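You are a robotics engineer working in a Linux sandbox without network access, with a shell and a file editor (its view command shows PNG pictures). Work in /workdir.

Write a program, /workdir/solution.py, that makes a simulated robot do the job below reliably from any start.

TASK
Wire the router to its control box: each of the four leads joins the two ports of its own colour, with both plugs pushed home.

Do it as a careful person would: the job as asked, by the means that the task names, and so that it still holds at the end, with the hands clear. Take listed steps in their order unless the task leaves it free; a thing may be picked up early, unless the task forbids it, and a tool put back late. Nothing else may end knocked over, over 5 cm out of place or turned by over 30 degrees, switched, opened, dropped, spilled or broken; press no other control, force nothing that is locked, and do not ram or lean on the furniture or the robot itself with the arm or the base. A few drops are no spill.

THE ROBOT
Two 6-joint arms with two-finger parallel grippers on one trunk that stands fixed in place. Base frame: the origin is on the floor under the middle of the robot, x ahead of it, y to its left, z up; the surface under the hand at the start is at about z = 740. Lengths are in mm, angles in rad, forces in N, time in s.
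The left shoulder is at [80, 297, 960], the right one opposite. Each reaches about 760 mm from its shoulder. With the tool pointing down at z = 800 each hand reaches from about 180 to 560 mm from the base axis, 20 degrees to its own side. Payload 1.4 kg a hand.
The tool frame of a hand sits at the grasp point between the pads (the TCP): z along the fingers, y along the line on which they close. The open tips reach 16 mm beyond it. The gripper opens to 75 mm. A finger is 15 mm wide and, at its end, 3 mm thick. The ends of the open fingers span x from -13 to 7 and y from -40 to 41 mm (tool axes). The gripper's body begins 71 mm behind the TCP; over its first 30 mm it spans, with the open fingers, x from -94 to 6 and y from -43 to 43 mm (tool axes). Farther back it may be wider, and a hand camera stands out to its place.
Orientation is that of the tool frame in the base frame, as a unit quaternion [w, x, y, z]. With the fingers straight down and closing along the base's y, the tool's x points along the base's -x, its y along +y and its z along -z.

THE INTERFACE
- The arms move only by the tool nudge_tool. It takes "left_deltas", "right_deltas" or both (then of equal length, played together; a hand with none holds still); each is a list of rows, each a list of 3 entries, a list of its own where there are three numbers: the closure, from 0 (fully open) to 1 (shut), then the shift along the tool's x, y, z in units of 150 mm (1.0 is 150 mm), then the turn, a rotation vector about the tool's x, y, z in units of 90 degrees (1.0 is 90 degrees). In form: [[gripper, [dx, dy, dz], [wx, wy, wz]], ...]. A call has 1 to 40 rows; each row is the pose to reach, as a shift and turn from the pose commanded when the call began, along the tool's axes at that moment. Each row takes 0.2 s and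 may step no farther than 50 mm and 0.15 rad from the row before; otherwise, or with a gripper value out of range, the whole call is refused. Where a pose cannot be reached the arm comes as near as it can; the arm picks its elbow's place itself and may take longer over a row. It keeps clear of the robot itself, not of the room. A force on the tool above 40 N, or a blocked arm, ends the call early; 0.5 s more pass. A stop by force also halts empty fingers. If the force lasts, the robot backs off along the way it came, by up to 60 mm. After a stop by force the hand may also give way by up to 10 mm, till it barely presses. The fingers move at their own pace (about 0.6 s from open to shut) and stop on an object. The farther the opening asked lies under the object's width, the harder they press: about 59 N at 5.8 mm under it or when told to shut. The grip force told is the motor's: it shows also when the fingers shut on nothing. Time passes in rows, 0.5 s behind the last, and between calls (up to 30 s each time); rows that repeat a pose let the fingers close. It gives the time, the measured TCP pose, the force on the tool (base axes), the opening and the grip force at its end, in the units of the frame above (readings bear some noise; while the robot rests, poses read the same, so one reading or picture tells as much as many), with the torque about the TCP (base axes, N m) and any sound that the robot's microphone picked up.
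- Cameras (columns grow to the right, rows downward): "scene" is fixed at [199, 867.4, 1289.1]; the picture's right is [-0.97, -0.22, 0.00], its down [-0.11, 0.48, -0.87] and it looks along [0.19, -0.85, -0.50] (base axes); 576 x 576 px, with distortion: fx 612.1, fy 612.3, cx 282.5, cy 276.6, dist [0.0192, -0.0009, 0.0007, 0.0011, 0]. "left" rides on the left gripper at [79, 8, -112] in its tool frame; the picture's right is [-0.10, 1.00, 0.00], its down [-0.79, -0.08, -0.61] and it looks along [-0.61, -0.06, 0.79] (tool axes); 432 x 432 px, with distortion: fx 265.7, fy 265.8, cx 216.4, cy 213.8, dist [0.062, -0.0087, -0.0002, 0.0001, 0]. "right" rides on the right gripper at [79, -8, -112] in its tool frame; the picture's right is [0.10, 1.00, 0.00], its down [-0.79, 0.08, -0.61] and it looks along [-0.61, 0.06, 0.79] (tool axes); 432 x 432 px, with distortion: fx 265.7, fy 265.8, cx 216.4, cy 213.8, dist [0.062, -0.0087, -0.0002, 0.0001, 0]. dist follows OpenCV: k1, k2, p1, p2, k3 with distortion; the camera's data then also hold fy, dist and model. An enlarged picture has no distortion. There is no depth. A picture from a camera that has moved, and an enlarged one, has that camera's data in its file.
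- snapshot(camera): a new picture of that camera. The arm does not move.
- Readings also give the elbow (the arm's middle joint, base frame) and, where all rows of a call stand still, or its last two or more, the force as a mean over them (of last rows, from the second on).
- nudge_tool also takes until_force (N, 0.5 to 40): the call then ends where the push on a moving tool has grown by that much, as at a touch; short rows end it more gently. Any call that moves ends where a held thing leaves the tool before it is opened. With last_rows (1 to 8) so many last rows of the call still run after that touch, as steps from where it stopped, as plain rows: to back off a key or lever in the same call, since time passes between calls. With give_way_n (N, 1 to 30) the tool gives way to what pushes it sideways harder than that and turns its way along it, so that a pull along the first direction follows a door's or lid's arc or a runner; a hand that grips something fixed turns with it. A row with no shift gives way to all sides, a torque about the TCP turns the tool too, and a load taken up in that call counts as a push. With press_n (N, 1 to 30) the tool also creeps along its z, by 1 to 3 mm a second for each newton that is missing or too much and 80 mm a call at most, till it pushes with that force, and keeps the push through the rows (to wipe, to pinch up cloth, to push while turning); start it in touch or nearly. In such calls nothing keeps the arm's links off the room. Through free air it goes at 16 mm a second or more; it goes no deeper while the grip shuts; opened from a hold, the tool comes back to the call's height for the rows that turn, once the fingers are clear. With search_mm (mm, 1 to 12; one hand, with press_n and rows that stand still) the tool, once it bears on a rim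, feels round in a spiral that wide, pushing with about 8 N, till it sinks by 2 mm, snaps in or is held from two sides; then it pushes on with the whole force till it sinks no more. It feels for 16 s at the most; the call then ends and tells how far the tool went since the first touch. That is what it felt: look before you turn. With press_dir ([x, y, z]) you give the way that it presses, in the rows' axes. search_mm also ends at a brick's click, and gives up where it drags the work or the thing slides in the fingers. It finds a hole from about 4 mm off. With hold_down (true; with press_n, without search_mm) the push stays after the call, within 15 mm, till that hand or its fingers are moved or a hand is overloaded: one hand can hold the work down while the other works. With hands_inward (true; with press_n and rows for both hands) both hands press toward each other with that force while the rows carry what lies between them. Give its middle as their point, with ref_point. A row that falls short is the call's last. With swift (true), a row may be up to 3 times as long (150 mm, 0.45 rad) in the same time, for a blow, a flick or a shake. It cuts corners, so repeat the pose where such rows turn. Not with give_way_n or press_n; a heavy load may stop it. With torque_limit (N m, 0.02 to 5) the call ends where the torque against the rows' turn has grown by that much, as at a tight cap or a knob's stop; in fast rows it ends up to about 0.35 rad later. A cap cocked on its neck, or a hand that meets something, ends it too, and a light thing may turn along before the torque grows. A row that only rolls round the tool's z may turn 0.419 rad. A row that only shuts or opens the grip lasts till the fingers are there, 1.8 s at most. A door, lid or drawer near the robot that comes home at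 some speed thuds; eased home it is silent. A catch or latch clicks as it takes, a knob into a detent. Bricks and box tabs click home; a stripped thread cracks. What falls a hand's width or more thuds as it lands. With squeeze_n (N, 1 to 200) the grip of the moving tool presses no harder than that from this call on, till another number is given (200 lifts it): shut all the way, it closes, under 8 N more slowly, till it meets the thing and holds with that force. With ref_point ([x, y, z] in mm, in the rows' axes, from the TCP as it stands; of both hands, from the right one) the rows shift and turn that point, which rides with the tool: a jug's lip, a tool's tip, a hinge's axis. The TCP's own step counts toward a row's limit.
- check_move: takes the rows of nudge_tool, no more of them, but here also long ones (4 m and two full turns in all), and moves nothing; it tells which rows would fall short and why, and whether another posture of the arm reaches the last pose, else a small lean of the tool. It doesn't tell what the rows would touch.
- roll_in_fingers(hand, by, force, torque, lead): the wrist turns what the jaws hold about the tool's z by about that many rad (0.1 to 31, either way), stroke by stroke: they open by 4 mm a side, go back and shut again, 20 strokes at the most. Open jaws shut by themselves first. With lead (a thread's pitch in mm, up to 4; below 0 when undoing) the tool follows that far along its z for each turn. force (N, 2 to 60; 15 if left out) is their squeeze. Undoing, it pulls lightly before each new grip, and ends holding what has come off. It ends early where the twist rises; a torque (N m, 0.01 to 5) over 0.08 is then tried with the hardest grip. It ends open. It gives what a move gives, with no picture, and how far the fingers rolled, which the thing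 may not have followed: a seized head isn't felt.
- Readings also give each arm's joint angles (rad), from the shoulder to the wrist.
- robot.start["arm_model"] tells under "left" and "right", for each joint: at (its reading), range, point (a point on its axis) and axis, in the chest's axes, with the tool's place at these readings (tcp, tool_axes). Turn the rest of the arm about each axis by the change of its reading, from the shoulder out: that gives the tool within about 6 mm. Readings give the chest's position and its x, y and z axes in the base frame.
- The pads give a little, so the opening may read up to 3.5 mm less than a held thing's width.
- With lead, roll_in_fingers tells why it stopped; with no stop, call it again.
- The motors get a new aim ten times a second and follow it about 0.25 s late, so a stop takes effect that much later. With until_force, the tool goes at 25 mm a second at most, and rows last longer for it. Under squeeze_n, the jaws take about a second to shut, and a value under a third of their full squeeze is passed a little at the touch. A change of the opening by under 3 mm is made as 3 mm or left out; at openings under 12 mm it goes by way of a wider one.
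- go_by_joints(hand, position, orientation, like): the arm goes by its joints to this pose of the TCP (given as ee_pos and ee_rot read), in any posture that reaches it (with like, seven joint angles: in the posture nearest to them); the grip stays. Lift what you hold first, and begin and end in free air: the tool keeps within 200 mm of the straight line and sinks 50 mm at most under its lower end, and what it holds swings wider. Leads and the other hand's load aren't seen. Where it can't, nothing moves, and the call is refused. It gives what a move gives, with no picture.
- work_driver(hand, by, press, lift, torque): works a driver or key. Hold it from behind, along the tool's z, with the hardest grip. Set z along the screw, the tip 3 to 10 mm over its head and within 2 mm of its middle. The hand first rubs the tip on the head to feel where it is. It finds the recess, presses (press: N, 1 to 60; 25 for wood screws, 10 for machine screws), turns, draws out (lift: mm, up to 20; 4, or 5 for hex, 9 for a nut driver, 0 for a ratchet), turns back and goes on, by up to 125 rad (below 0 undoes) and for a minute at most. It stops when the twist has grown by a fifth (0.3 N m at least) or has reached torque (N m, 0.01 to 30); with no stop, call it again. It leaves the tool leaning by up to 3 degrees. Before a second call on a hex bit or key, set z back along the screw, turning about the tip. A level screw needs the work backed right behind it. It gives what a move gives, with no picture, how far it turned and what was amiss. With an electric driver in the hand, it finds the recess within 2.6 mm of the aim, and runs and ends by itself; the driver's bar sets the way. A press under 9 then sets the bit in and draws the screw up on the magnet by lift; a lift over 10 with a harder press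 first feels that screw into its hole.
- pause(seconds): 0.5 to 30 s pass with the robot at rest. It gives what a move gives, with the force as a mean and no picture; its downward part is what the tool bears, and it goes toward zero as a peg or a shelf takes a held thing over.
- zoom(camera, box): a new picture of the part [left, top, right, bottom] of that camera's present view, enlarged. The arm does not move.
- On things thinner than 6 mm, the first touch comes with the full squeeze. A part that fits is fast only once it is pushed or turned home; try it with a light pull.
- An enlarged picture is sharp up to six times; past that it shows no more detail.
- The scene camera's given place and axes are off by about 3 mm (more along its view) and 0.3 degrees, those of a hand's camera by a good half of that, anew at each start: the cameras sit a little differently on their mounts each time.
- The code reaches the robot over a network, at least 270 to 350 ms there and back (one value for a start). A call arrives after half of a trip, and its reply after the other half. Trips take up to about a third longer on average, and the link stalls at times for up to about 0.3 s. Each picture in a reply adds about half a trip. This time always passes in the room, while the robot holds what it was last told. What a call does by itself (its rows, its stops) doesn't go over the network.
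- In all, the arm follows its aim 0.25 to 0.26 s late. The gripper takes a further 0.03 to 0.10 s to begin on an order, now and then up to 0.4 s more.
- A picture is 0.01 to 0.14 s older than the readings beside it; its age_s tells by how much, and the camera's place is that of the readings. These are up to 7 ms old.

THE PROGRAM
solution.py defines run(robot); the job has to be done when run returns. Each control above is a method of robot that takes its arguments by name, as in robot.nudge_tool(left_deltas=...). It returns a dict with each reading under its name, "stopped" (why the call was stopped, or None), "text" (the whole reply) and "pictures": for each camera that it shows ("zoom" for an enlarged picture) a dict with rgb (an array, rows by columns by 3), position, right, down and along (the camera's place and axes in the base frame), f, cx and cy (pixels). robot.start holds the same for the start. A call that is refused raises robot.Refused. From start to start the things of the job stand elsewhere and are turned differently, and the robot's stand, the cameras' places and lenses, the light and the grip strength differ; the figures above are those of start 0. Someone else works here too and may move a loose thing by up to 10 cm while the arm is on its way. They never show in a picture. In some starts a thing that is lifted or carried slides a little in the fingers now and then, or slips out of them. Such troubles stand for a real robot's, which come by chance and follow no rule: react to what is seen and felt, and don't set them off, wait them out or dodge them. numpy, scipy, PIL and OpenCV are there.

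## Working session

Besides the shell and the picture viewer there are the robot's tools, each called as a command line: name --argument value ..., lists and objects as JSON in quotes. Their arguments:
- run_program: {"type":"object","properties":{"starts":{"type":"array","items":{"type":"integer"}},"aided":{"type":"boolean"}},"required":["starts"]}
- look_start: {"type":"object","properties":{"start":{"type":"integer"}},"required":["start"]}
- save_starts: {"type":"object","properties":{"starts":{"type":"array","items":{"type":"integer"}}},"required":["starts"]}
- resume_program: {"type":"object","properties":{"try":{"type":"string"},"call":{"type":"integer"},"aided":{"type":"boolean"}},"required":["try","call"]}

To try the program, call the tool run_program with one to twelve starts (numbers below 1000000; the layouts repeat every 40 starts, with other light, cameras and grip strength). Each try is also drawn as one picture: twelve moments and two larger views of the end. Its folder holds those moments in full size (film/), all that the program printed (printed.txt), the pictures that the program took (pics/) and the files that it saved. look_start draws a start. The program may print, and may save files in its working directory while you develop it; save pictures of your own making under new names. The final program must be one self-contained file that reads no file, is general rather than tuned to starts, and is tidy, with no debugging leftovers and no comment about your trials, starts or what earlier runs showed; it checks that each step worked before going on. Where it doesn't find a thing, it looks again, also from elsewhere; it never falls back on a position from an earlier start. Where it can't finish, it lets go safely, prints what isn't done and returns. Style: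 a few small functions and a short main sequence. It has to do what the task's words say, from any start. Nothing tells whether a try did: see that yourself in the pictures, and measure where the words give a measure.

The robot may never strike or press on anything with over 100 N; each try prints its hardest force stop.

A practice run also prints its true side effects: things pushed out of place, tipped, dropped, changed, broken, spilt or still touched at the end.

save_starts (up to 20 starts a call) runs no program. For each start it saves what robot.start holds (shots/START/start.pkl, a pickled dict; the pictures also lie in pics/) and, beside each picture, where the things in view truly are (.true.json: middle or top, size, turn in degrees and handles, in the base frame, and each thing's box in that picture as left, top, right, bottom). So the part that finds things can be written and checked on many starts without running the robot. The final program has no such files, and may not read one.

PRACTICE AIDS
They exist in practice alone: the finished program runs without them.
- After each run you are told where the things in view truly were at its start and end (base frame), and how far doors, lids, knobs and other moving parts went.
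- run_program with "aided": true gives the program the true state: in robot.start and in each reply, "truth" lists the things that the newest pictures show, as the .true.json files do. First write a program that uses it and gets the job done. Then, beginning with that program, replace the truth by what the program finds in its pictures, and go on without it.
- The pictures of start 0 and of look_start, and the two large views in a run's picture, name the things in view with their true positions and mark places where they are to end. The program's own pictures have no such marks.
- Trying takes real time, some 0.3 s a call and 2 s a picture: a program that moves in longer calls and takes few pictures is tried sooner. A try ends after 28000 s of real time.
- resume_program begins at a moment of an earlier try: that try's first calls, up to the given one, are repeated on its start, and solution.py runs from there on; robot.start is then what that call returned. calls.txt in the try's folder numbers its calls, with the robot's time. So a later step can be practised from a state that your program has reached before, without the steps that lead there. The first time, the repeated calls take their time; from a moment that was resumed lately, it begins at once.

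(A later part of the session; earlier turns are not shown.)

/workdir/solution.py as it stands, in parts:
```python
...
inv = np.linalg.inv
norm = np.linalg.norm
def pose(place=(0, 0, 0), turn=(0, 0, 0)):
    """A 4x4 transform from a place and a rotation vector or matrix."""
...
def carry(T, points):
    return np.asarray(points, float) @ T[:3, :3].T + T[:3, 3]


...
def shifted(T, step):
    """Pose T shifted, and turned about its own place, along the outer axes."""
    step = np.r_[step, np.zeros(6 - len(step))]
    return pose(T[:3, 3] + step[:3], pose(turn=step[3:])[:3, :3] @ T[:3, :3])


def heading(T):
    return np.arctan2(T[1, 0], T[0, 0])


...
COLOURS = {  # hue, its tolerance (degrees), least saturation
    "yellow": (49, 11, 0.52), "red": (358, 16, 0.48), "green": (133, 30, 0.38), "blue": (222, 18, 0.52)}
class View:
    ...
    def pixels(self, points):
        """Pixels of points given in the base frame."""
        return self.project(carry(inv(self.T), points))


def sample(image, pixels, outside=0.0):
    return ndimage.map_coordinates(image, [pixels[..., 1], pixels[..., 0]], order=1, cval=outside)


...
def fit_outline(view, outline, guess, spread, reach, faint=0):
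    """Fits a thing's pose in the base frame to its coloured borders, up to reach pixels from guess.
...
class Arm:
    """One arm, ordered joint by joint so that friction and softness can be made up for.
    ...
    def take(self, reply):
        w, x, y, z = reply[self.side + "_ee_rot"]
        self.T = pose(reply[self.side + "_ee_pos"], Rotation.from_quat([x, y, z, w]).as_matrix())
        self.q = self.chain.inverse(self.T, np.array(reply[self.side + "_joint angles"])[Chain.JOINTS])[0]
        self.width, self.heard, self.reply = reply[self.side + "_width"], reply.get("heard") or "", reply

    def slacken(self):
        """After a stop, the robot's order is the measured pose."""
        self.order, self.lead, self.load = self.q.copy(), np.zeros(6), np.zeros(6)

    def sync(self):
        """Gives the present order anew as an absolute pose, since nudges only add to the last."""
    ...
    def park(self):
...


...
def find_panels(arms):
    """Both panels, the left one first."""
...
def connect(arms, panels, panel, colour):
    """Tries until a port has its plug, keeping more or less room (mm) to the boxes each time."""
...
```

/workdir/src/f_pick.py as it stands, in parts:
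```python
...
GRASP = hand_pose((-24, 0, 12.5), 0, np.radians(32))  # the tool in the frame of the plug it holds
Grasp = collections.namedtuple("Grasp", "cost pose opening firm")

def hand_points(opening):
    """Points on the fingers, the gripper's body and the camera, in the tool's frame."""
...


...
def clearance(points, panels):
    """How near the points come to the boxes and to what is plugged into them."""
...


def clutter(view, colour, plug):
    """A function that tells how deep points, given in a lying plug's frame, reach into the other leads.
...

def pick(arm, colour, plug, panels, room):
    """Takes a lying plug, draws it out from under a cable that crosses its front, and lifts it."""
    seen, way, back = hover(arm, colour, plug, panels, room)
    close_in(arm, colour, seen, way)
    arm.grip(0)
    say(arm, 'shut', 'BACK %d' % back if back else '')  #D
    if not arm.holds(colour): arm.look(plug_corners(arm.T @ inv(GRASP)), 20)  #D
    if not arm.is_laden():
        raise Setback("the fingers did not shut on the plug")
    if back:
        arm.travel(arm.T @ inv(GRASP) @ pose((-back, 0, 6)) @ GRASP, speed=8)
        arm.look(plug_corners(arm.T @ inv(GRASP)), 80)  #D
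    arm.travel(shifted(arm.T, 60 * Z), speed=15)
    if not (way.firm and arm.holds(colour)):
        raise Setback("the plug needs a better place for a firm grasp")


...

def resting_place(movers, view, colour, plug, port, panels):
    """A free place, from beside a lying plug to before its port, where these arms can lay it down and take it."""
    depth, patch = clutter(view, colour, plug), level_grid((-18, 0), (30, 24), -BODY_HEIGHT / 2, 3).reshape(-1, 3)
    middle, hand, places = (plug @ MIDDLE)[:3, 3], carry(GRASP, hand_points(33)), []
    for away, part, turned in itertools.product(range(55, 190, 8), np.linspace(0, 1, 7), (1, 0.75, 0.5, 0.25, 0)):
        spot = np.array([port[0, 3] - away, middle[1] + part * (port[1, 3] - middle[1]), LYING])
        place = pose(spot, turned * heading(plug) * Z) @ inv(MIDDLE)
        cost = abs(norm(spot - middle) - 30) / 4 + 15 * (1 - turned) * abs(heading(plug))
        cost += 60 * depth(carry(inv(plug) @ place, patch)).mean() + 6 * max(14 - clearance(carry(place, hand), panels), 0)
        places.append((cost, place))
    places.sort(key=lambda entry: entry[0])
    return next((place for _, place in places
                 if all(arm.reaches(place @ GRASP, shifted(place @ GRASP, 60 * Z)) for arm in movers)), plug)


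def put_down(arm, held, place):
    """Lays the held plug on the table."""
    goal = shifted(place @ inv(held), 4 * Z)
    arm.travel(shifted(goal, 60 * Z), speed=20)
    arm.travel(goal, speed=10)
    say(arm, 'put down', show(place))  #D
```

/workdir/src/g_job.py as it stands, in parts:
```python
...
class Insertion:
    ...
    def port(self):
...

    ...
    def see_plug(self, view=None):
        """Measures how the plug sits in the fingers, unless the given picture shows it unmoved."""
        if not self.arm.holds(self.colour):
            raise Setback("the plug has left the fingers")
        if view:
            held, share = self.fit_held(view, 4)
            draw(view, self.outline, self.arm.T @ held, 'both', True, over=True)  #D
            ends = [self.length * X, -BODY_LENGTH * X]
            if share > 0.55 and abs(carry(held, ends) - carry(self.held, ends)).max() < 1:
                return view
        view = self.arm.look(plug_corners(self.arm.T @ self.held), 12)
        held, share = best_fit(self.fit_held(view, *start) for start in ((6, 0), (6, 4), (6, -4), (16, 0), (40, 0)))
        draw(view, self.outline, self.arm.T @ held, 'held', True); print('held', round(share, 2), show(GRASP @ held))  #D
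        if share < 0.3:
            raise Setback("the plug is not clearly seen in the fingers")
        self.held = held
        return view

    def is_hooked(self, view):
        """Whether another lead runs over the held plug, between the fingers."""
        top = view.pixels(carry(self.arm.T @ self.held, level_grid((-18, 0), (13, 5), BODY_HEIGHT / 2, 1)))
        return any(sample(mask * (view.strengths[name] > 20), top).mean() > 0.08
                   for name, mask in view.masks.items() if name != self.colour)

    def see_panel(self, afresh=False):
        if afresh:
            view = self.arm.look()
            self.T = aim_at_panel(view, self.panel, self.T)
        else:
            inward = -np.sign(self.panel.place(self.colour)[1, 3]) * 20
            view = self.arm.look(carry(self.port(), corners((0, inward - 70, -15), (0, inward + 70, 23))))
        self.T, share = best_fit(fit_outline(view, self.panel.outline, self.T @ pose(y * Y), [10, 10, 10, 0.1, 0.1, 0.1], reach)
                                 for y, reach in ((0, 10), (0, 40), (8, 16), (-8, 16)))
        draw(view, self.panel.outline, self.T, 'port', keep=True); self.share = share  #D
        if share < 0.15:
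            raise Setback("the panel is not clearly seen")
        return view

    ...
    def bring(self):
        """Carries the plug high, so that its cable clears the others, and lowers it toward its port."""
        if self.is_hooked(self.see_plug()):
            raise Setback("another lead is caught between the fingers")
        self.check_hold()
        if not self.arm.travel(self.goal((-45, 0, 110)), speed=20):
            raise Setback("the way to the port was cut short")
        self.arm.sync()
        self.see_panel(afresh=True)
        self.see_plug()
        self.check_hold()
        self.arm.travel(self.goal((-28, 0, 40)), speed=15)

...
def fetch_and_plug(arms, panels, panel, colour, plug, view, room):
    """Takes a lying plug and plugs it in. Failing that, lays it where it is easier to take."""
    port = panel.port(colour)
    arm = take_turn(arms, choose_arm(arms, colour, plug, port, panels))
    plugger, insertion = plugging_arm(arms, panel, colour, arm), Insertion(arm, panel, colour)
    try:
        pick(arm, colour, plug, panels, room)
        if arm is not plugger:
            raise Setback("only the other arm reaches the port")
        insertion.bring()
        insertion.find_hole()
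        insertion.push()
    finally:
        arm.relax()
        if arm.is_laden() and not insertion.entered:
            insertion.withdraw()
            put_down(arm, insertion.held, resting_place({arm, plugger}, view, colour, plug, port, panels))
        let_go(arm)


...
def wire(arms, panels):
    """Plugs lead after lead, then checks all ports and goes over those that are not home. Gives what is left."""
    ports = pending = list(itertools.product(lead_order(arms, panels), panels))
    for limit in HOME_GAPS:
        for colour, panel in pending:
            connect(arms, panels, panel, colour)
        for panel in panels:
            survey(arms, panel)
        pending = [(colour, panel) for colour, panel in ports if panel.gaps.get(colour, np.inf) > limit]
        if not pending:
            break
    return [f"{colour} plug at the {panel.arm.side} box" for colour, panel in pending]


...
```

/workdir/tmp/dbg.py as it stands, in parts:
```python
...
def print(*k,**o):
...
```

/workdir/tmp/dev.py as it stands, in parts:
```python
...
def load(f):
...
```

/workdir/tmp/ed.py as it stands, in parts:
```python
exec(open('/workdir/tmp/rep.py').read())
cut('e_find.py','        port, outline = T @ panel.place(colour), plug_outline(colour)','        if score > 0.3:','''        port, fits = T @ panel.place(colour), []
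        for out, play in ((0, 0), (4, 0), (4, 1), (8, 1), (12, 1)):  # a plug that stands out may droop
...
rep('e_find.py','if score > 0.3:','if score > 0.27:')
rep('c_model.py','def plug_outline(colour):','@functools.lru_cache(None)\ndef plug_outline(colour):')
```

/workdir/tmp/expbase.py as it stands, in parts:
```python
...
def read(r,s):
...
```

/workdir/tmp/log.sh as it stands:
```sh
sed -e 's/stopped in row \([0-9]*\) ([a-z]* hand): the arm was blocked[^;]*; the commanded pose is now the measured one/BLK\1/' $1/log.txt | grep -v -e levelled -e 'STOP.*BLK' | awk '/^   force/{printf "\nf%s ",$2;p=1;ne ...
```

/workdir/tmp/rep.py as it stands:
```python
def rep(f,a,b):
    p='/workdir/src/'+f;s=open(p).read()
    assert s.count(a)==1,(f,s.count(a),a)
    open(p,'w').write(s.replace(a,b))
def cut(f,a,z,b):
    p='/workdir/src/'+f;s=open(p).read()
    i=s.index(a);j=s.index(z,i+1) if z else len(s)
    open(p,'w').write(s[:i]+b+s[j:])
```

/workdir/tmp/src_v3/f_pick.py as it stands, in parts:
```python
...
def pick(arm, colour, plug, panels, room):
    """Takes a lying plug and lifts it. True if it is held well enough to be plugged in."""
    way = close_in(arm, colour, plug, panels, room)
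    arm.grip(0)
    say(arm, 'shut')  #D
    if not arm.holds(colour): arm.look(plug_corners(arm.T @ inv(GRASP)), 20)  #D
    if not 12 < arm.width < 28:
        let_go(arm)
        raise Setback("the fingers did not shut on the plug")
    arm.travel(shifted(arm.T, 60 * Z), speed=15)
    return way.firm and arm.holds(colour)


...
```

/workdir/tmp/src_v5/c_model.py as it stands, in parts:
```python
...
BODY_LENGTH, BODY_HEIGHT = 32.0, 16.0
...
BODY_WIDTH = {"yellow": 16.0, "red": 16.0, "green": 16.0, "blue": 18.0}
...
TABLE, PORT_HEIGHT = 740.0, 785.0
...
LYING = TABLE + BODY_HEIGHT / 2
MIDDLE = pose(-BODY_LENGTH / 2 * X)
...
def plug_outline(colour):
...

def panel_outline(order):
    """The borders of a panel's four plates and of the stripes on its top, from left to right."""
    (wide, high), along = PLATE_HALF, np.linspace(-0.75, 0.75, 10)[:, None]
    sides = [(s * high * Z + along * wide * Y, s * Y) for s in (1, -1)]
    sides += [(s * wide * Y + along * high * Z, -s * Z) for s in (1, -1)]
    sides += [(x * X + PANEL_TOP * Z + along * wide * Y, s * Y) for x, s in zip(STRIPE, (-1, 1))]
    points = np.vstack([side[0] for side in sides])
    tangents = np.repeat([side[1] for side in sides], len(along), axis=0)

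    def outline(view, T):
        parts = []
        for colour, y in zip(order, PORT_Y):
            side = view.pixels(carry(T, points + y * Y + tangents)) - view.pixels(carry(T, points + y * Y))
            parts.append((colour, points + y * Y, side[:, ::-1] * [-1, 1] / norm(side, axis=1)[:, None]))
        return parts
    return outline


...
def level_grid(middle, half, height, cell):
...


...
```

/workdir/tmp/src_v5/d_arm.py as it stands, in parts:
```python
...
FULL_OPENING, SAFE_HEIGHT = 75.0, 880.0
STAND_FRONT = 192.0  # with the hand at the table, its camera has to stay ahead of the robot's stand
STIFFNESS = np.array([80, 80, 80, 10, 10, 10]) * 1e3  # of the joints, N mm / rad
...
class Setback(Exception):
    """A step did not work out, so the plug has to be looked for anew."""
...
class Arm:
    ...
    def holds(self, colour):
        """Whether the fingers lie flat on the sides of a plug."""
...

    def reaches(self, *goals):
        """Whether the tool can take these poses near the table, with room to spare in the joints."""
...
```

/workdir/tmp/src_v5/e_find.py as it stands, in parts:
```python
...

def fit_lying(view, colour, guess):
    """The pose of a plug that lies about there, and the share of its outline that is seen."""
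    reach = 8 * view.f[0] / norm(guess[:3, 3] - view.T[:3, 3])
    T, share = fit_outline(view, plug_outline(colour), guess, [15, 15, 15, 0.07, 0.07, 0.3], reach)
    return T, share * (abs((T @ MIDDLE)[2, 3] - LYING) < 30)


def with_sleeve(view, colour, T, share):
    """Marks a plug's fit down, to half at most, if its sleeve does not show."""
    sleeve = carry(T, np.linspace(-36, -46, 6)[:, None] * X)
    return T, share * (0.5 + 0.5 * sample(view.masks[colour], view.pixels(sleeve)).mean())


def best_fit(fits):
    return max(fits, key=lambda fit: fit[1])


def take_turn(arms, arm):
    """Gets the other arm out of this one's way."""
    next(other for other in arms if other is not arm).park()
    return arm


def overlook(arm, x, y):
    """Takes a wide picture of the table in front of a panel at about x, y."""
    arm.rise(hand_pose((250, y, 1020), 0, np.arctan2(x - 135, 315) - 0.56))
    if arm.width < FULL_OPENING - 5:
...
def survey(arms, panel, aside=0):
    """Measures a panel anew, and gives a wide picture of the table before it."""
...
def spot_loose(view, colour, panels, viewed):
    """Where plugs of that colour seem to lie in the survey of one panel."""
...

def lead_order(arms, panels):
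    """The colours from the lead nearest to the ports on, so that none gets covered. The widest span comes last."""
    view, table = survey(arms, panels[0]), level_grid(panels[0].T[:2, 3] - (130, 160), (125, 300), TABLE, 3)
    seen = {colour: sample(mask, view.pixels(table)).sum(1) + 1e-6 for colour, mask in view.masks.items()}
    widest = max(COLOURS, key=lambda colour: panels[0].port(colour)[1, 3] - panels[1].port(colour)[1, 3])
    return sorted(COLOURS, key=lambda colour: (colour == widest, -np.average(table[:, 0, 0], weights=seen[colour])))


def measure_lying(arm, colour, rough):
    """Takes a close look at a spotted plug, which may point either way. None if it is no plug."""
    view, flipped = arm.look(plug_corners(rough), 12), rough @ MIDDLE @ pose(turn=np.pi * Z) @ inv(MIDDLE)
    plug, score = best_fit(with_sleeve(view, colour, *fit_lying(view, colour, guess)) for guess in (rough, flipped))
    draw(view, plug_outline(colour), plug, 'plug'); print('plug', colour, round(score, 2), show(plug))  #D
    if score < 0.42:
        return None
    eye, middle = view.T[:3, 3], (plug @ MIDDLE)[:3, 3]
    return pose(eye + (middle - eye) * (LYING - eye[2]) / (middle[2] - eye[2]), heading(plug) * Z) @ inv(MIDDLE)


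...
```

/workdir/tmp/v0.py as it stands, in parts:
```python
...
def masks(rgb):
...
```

run_program --starts '[38]'

```text
start 38: the program ran to its end; ended at 48 s after 128 calls; force stops 0; side effects: none; picture: runs/028_start38/film.png
truly, at the start (base frame, mm): yellow lead middle [287.0, 116.0, 743.0]; yellow plug middle [289.0, 375.0, 748.0], turned 0.0 degrees; yellow plug middle [286.0, -144.0, 748.0], turned 180.0 degrees; red lead middle [341.0, 161.0, 743.0]; red plug middle [338.0, 421.0, 748.0], turned 1.0 degrees; red plug middle [344.0, -98.0, 748.0], turned -179.0 degrees; green lead middle [413.0, 93.0, 743.0]; green plug middle [409.0, 355.0, 748.0], turned 1.0 degrees; green plug middle [422.0, -169.0, 748.0], turned -178.0 degrees; blue lead middle [439.0, 174.0, 743.0]; blue plug middle [443.0, 435.0, 748.0], turned -1.0 degrees; blue plug middle [433.0, -88.0, 748.0], turned 174.0 degrees; short divider middle [430.0, -229.0, 789.0], turned 0.0 degrees; short divider middle [430.0, -275.0, 789.0], turned 0.0 degrees; side slat middle [410.0, -330.0, 763.0], turned 0.0 degrees; side slat middle [410.0, -368.0, 763.0], turned 0.0 degrees
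truly, at the end (base frame, mm): yellow lead middle [287.0, 116.0, 743.0]; yellow plug middle [289.0, 375.0, 748.0], turned 0.0 degrees; yellow plug middle [286.0, -144.0, 748.0], turned 180.0 degrees; red lead middle [341.0, 161.0, 743.0]; red plug middle [338.0, 421.0, 748.0], turned 1.0 degrees; red plug middle [344.0, -98.0, 748.0], turned -179.0 degrees; green lead middle [413.0, 93.0, 743.0]; green plug middle [409.0, 355.0, 748.0], turned 1.0 degrees; green plug middle [422.0, -169.0, 748.0], turned -178.0 degrees; blue lead middle [439.0, 174.0, 743.0]; blue plug middle [443.0, 435.0, 748.0], turned -1.0 degrees; blue plug middle [433.0, -88.0, 748.0], turned 174.0 degrees; short divider middle [430.0, -229.0, 789.0], turned 0.0 degrees; short divider middle [430.0, -275.0, 789.0], turned 0.0 degrees; side slat middle [410.0, -330.0, 763.0], turned 0.0 degrees; side slat middle [410.0, -368.0, 763.0], turned 0.0 degrees
every row is in reach
left hand would fall short: row 1, 2 (row 1: the arm would meet the robot's body; short by 25.0 mm and 0.087 rad; no clear posture reaches the last pose from here; it does with the tool turned by [0.0, 0.524, 0.0] rad about the base axes)
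300 0 0 x 342.0 cam 192 pts 176 body
300 0 30 x 340.0 cam 190 pts 174 body
300 0 60 x 310.0 cam 160 pts 144 body
300 0 100 x 308.0 cam 158 pts 142 body
300 0 140 x 306.0 cam 156 pts 140 body
365 25 0 x 330.0 cam 191 pts 170 body
365 48 0 x 298.0 cam 193 pts 171 body
365 48 30 x 298.0 cam 193 pts 171 body
365 48 60 x 246.0 cam 141 pts 119 body
365 48 100 x 230.0 cam 125 pts 103 body
365 70 0 x 246.0 cam 189 pts 169 body
365 90 0 x 226.0 cam 220 pts 181 body
200 48 0 x 298.0 cam 193 pts 171 body
450 48 0 x 182.0 cam 77 pts 55 
100 0 0 x 378.0 cam 228 pts 212 left hand would fall short: row 2 (row 2: the arm would meet the other arm; short by 127.0 mm and 0.0 rad; another posture of the arm reaches the last
0 -30 0 x 184.0 cam 57 pts 29 body
0 -60 0 x 278.0 cam 208 pts 176 left hand would fall short: row 2 (row 2: the arm would meet the other arm; short by 148.0 mm and 0.0 rad; no clear posture reaches the last pose from
300 -45 0 x 290.0 cam 188 pts 157 body
```

```bash
cd /workdir && cat > tmp/e.py <<'E'
exec(open('/workdir/tmp/rep.py').read())
rep('d_arm.py','STAND_FRONT = 192.0','STAND_FRONT = 207.0')
rep('c_model.py','''def panel_outline(order):''','''def on_side(outline):
    """The outline of a plug that has rolled a quarter turn."""
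    roll = pose(turn=np.pi / 2 * X)
    return lambda view, T: [(colour, carry(roll, points), normals) for colour, points, normals in outline(view, T @ roll)]


def panel_outline(order):''')
cut('e_find.py','def fit_lying(','def with_sleeve(','''def best_fit(fits):
    return max(fits, key=lambda fit: fit[1])


def fit_lying(view, colour, guess):
    """The pose of a plug that lies about there, and the share of its outline that is seen."""
    reach, outline = 8 * view.f[0] / norm(guess[:3, 3] - view.T[:3, 3]), plug_outline(colour)
    shapes = [outline] if BODY_WIDTH[colour] == BODY_HEIGHT else [outline, on_side(outline)]
    T, share = best_fit(fit_outline(view, shape, guess, [15, 15, 15, 0.07, 0.07, 0.3], reach) for shape in shapes)
    return T, share * (abs((T @ MIDDLE)[2, 3] - LYING) < 30)


''')
rep('e_find.py','''.mean())


def best_fit(fits):
    return max(fits, key=lambda fit: fit[1])
''','''.mean())
''')
cut('e_find.py','def lead_order(','def measure_lying(','''def lead_order(view, panels):
    """The colours from the lead nearest to the ports on, so that none gets covered. The widest span comes last."""
    table = level_grid(panels[0].T[:2, 3] - (130, 160), (125, 300), TABLE, 3)
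    seen = {colour: sample(mask, view.pixels(table)).sum(1) + 1e-6 for colour, mask in view.masks.items()}
    widest = max(COLOURS, key=lambda colour: panels[0].port(colour)[1, 3] - panels[1].port(colour)[1, 3])
    return sorted(COLOURS, key=lambda colour: (colour == widest, -np.average(table[:, 0, 0], weights=seen[colour])))


def port_order(arms, panels):
    """The ports, lead by lead. A plug that lies where a cable will come to hang goes in before that cable."""
    views, ports = {panel: survey(arms, panel) for panel in panels[::-1]}, []
    for colour, panel in itertools.product(lead_order(views[panels[0]], panels), panels):
        bight = carry(panel.port(colour), (-85, -45 * panel.arm.sign, LYING - PORT_HEIGHT))
        outward = panel.order[::-panel.arm.sign]
        under = [other for other in outward[:outward.index(colour)]
                 if any(norm((plug @ MIDDLE)[:3, 3] - bight) < 72 for plug in spot_loose(views[panel], other, panels, panel))]
        ports += [(name, panel) for name in under + [colour] if (name, panel) not in ports]
    print('order', [name[0] + panel.arm.side[0] for name, panel in ports])  #D
    return ports


''')
rep('g_job.py','list(itertools.product(lead_order(arms, panels), panels))','port_order(arms, panels)')
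rep('f_pick.py','''Grasp = collections''','''ROLLS = [MIDDLE @ pose(7 * Z, 0.2 * Y) @ pose(turn=roll * X) @ inv(MIDDLE) for roll in (1.1, -1.1)]  # to tip a plug over
Grasp = collections''')
rep('f_pick.py','''    """Takes a lying plug, draws it out from under a cable that crosses its front, and lifts it."""''','''    """Takes a lying plug, draws it out from under a cable that crosses its front, and lifts it. True if firmly."""''')
rep('f_pick.py','''    if not (way.firm and arm.holds(colour)):
        raise Setback("the plug needs a better place for a firm grasp")
''','''    return way.firm
''')
cut('f_pick.py','def resting_place(','def put_down(','''def resting_place(arm, plugger, view, colour, plug, port, panels):
    """A free place, from beside a lying plug to before its port, where one arm can lay it and the plugger take it.

    A plug that is held across its narrow way is laid down rolled, so that it tips onto its wide side.
    """
    depth, patch = clutter(view, colour, plug), level_grid((-18, 0), (30, 27), -BODY_HEIGHT / 2, 3).reshape(-1, 3)
    middle, hand, places = (plug @ MIDDLE)[:3, 3], carry(GRASP, hand_points(33)), []
    rolls = ROLLS if arm.width < BODY_WIDTH[colour] - 2.4 else [np.eye(4)]
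    for away, part, turned in itertools.product(range(55, 190, 8), np.linspace(0, 1, 7), (1, 0.75, 0.5, 0.25, 0)):
        spot = np.array([port[0, 3] - away, middle[1] + part * (port[1, 3] - middle[1]), LYING])
        place = pose(spot, turned * heading(plug) * Z) @ inv(MIDDLE)
        cost = abs(norm(spot - middle) - 30) / 4 + 15 * (1 - turned) * abs(heading(plug))
        cost += 60 * depth(carry(inv(plug) @ place, patch)).mean()
        for roll in rolls:
            room = clearance(np.vstack([carry(place, hand), carry(place @ roll, hand)]), panels)
            places.append((cost + 6 * max(14 - room, 0), place, place @ roll))
    places.sort(key=lambda entry: entry[0])
    return next((laid for _, place, laid in places
                 if all(mover.reaches(shifted(T @ GRASP, -20 * X), T @ GRASP, shifted(T @ GRASP, 60 * Z))
                        for mover, T in ((arm, laid), (plugger, place)))), plug)


''')
rep('g_job.py','resting_place({arm, plugger}, view','resting_place(arm, plugger, view')
rep('g_job.py','''        pick(arm, colour, plug, panels, room)
        if arm is not plugger:
''','''        firm = pick(arm, colour, plug, panels, room)
        insertion.inspect()
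        if not firm:
            raise Setback("the plug needs a better place for a firm grasp")
        if arm is not plugger:
''')
cut('g_job.py','    def is_hooked(','    def see_panel(','''    def inspect(self):
        """Checks the plug just lifted. Lying midway between the fingers, it also shows how far aside the camera sits."""
        view = self.see_plug()
        top = view.pixels(carry(self.arm.T @ self.held, level_grid((-18, 0), (13, 5), BODY_HEIGHT / 2, 1)))
        if any(sample(view.masks[other] * (view.strengths[other] > 20), top).mean() > 0.08
               for other in COLOURS if other != self.colour):
            raise Setback("another lead is caught between the fingers")
        aside = pose(-(self.held @ MIDDLE)[1, 3] * Y)
        self.arm.camera, self.held = aside @ self.arm.camera, aside @ self.held

''')
rep('g_job.py','''        if self.is_hooked(self.see_plug()):
            raise Setback("another lead is caught between the fingers")
''','')
rep('g_job.py','"the plug has left the fingers"','"the plug does not lie flat between the fingers"')
E
python3 tmp/e.py && sed -i 's/^K=.*/K=38/' tmp/exp.py && cat src/[a-y]_*.py tmp/dbg.py tmp/exp.py > solution.py && python3 -c "import solution" && tail -5 runs/027_start38/calls.txt && awk '$2>1018 && $2<1030' runs/027_start38/calls.txt
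```

```text
1005 1796.7 s go_by_joints
1006 1797.1 s snapshot
1007 1797.9 s zoom
1008 1803.0 s nudge_tool
1009 1804.0 s go_by_joints
584 1020.0 s nudge_tool
585 1022.4 s nudge_tool
586 1025.5 s nudge_tool
587 1026.6 s go_by_joints
588 1029.0 s nudge_tool
589 1029.3 s snapshot
```

```bash
cd /workdir && cat > tmp/exp3.py <<'E'


def run(robot):
    import pickle
    now=robot.start; robot.start=pickle.load(open('/workdir/shots/38/start.pkl','rb'))
    arms = [Arm(robot, "left"), Arm(robot, "right")]
    for arm in arms: arm.take(now); arm.slacken()
    for arm in arms: arm.sync()
    panels=find_panels(arms)
    connect(arms,panels,panels[0],'blue')
    for arm in arms: arm.park()
E
cat src/[a-y]_*.py tmp/dbg.py tmp/exp3.py > solution.py
```

```text
(no output)
```

resume_program --try "027_start38" --call 587

```text
start 38: the program ran to its end; ended at 1285 s after 138 calls; force stops 0; side effects: none; picture: runs/029_start38/film.png
truly, at the start (base frame, mm): yellow lead middle [287.0, 116.0, 743.0]; yellow plug middle [289.0, 375.0, 748.0], turned 0.0 degrees; yellow plug middle [286.0, -144.0, 748.0], turned 180.0 degrees; red lead middle [341.0, 161.0, 743.0]; red plug middle [338.0, 421.0, 748.0], turned 1.0 degrees; red plug middle [344.0, -98.0, 748.0], turned -179.0 degrees; green lead middle [413.0, 93.0, 743.0]; green plug middle [409.0, 355.0, 748.0], turned 1.0 degrees; green plug middle [422.0, -169.0, 748.0], turned -178.0 degrees; blue lead middle [439.0, 174.0, 743.0]; blue plug middle [443.0, 435.0, 748.0], turned -1.0 degrees; blue plug middle [433.0, -88.0, 748.0], turned 174.0 degrees; short divider middle [430.0, -229.0, 789.0], turned 0.0 degrees; short divider middle [430.0, -275.0, 789.0], turned 0.0 degrees;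 side slat middle [410.0, -330.0, 763.0], turned 0.0 degrees; side slat middle [410.0, -368.0, 763.0], turned 0.0 degrees
truly, at the end (base frame, mm): yellow lead middle [379.0, 125.0, 767.0]; yellow plug middle [411.0, 356.0, 749.0], turned -61.0 degrees; yellow plug middle [471.0, -88.0, 785.0], turned -93.0 degrees; red lead middle [347.0, 162.0, 758.0]; red plug middle [471.0, 276.0, 784.0], turned -88.0 degrees; red plug middle [473.0, 49.0, 785.0], turned -90.0 degrees; green lead middle [354.0, 91.0, 757.0]; green plug middle [475.0, 231.0, 785.0], turned -89.0 degrees; green plug middle [475.0, -43.0, 785.0], turned -90.0 degrees; blue lead middle [377.0, 179.0, 762.0]; blue plug middle [474.0, 369.0, 785.0], turned -90.0 degrees; blue plug middle [474.0, 3.0, 785.0], turned -91.0 degrees; side slat middle [410.0, -406.0, 763.0], turned 0.0 degrees; handle bar middle [312.0, -590.0, 749.0], turned -90.0 degrees; side slat middle [410.0, -368.0, 763.0], turned 0.0 degrees; side slat middle [410.0, -330.0, 763.0], turned 0.0 degrees
```

```bash
cd /workdir; sh tmp/log.sh runs/029_start38 | grep -v "tip" | cut -c1-170
```

```text
1036s l SYNC moved [ 2.2 -2.3 -1.4  0.1 -0.   0.1] [  9.5  12.7 -22.1 -12.2  13.2  13. ] F [-2.  4. -4.] w 74.7  
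[1] yellow 0.81 1.3; red 0.69 0.4; green 0.72 0.3; blue 0.58 0.1; panel red 0.88 (498.3 -19.4 785.0 | -0.0 0.1 0.7)
[2] red 0.75 0.1; green 0.81 0.2; panel blue 0.95 (494.6 298.9 785.0 | -0.0 0.1 0.1)
===== blue left 7
[3] red 0.67 -0.1; green 0.58 0.2; panel blue 0.95 (496.5 300.4 785.0 | 0.0 0.0 0.5)
[4] plug blue 0.5 (408.1 320.4 750.4 | -2.2 2.4 -1.2)
[5] plug blue 0.0 (542.6 660.4 748.0 | 0.0 0.0 -150.0)
costs {'left': 1, 'right': 'x'}
[6] plug blue 0.75 (406.8 324.1 748.6 | -0.6 16.4 0.2)
way 1.0 (0.0 0.0 0.3 | 0.0 0.0 0.0) 33 True
[7] plug blue 0.83 (407.0 321.4 747.4 | 0.1 17.4 0.3)
[8] plug blue 0.77 (406.7 320.5 747.9 | 0.0 17.2 0.3)
1084s l down 17 [ 2.5 -1.6  0.5 -0.3 -0.5  0. ] F [2. 1. 4.] w 33.3  
1085s l down 9 [ 1.6  1.4  2.2 -0.1 -0.3 -0. ] F [1. 3. 3.] w 33.3  
1086s l down 0 [-0.4  0.7 -1.1 -0.3 -0.1 -0.1] F [-0.  2.  3.] w 33.3  
1088s l shut  F [0. 2. 6.] w 14.7  
1100s l put down (392.6 344.8 751.8 | 63.0 11.5 -1.2) F [-2.  2.  6.] w 14.7  
blue plug, left box: the plug does not lie flat between the fingers
===== blue left 7
[9] red 0.73 1.2; green 0.58 0.5; panel blue 0.95 (496.3 301.0 785.0 | -0.0 0.1 0.6)
[10] plug blue 1.0 (380.4 380.1 744.4 | 1.1 14.6 26.2)
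costs {'left': 1, 'right': 'x'}
[11] plug blue 0.88 (393.2 395.2 737.9 | 1.1 -1.0 26.1)
way 1.0 (0.0 0.0 0.3 | 0.0 0.0 0.0) 33 True
[12] plug blue 0.65 (388.8 389.0 743.4 | 0.7 -0.2 26.0)
[13] plug blue 0.92 (375.9 383.4 749.1 | 1.2 15.7 26.5)
1132s l down 17 [ 0.4  0.5 -7.1  0.4  2.5 -0.1] F [ 0. -1. -3.] w 33.3  
1134s l down 9 [ 2.4 -0.1  3.1  0.1 -0.8 -0.2] F [-4. -2.  2.] w 33.3  
1135s l down 0 [-0.6  0.2  0.   0.1 -0.7 -0.1] F [-4. -2.  2.] w 33.3  
1137s l shut  F [-4. -1.  3.] w 14.7  
1153s l put down (375.8 375.2 751.8 | 63.0 11.5 13.1) F [-4.  2.  5.] w 14.7  
blue plug, left box: the plug does not lie flat between the fingers
===== blue left 10
[14] red 0.76 2.4; green 0.61 0.5; panel blue 0.95 (495.9 301.1 785.0 | 0.0 0.1 0.6)
[15] plug blue 0.94 (367.1 386.6 743.7 | 1.3 14.0 25.4)
costs {'left': 16, 'right': 'x'}
[16] plug blue 1.0 (364.7 391.7 747.3 | 2.5 14.3 26.4)
way 16.0 (-0.5 -4.1 0.3 | 0.0 0.0 -15.0) 38 True
[17] plug blue 0.98 (363.9 389.8 747.2 | 2.0 15.2 25.7)
[18] plug blue 0.97 (363.9 389.0 747.2 | 1.9 15.2 25.8)
1184s l down 17 [-0.4  0.2 -1.7  0.2  0.   0.1] F [ 0. -0.  4.] w 38.1  
1185s l down 9 [ 1.3 -0.2  1.4  0.1 -0.5  0.2] F [ 1. -1.  3.] w 38.1  
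1186s l down 0 [ 1.1 -0.4 -0.5  0.1 -0.5  0.2] F [-0. -2.  4.] w 38.1  
1189s l shut  F [ 1. -1.  3.] w 14.7  
1201s l put down (390.3 386.6 751.8 | -63.0 11.5 25.4) F [-1. -3.  4.] w 15.0  
blue plug, left box: the plug does not lie flat between the fingers
===== blue left 4
[19] red 0.75 2.3; green 0.61 0.5; panel blue 0.95 (495.9 300.4 785.0 | 0.0 0.1 0.5)
[20] plug blue 1.0 (399.8 382.7 745.1 | 0.5 2.1 34.2)
costs {'left': 9, 'right': 'x'}
[21] plug blue 1.0 (397.6 392.1 749.1 | 1.1 2.1 34.6)
way 9.0 (-0.1 2.1 0.3 | 0.0 0.0 7.5) 36 True
[22] plug blue 0.98 (396.8 389.2 748.4 | 1.2 2.3 34.5)
[23] plug blue 0.98 (396.7 386.7 748.6 | 1.6 2.3 34.3)
1232s l down 17 [ 1.1 -0.3 -0.4  0.2 -0.1  0.1] F [-0.  2.  4.] w 35.7  
1234s l down 9 [ 1.3 -0.2  0.1 -0.2 -0.4 -0.1] F [-2.  1.  3.] w 35.7  
1235s l down 0 [ 0.3  0.1 -1.2 -0.2 -0.2 -0.2] F [0. 1. 4.] w 35.7  
1237s l shut  F [-2.  1.  4.] w 17.0  
[24] held 0.78 (-2.2 -0.5 -1.7 | -1.1 -0.3 0.8)
[25] [26] held 0.76 (-2.3 0.1 -1.6 | -1.2 -0.3 0.4)
```

View /workdir/runs/029_start38/film.png

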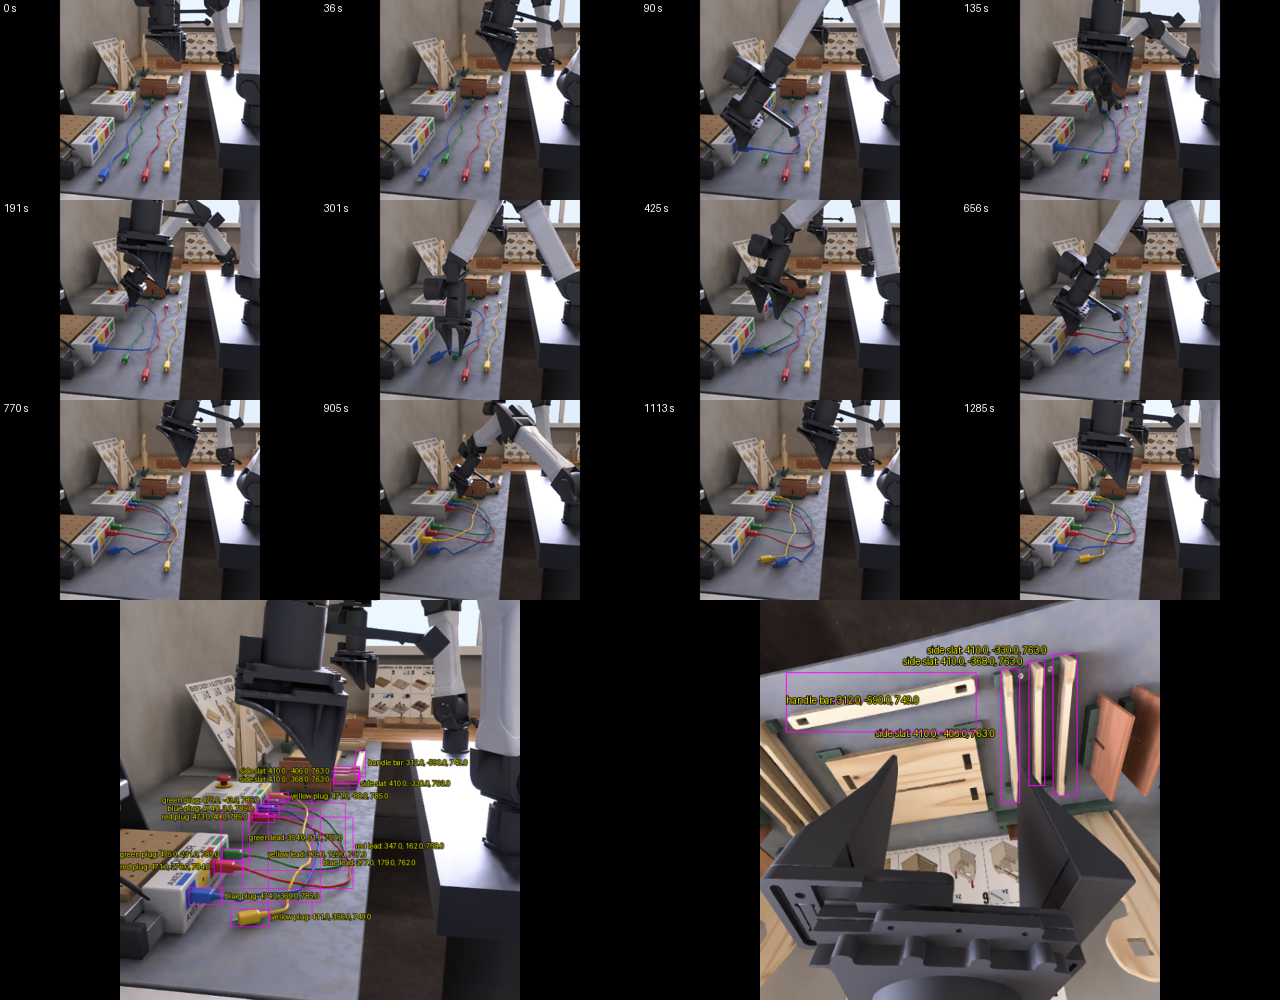

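```bash
cd /workdir && cat > tmp/e.py <<'E'
exec(open('/workdir/tmp/rep.py').read())
rep('f_pick.py','''so that it tips onto its wide side.
''','''so that it tips onto its wide side.
    As its cable may twist it back, it is rolled now this way, now that.
''')
rep('f_pick.py','rolls = ROLLS if arm','rolls = ROLLS[::(-1) ** len(arm.tried)] if arm')
rep('f_pick.py','for roll in rolls:','for rank, roll in enumerate(rolls):')
rep('f_pick.py','(cost + 6 * max(14 - room, 0), place','(cost + 40 * rank + 6 * max(14 - room, 0), place')
E
python3 tmp/e.py && sh mk.sh && python3 -c "import solution"
```

```text
(no output)
```

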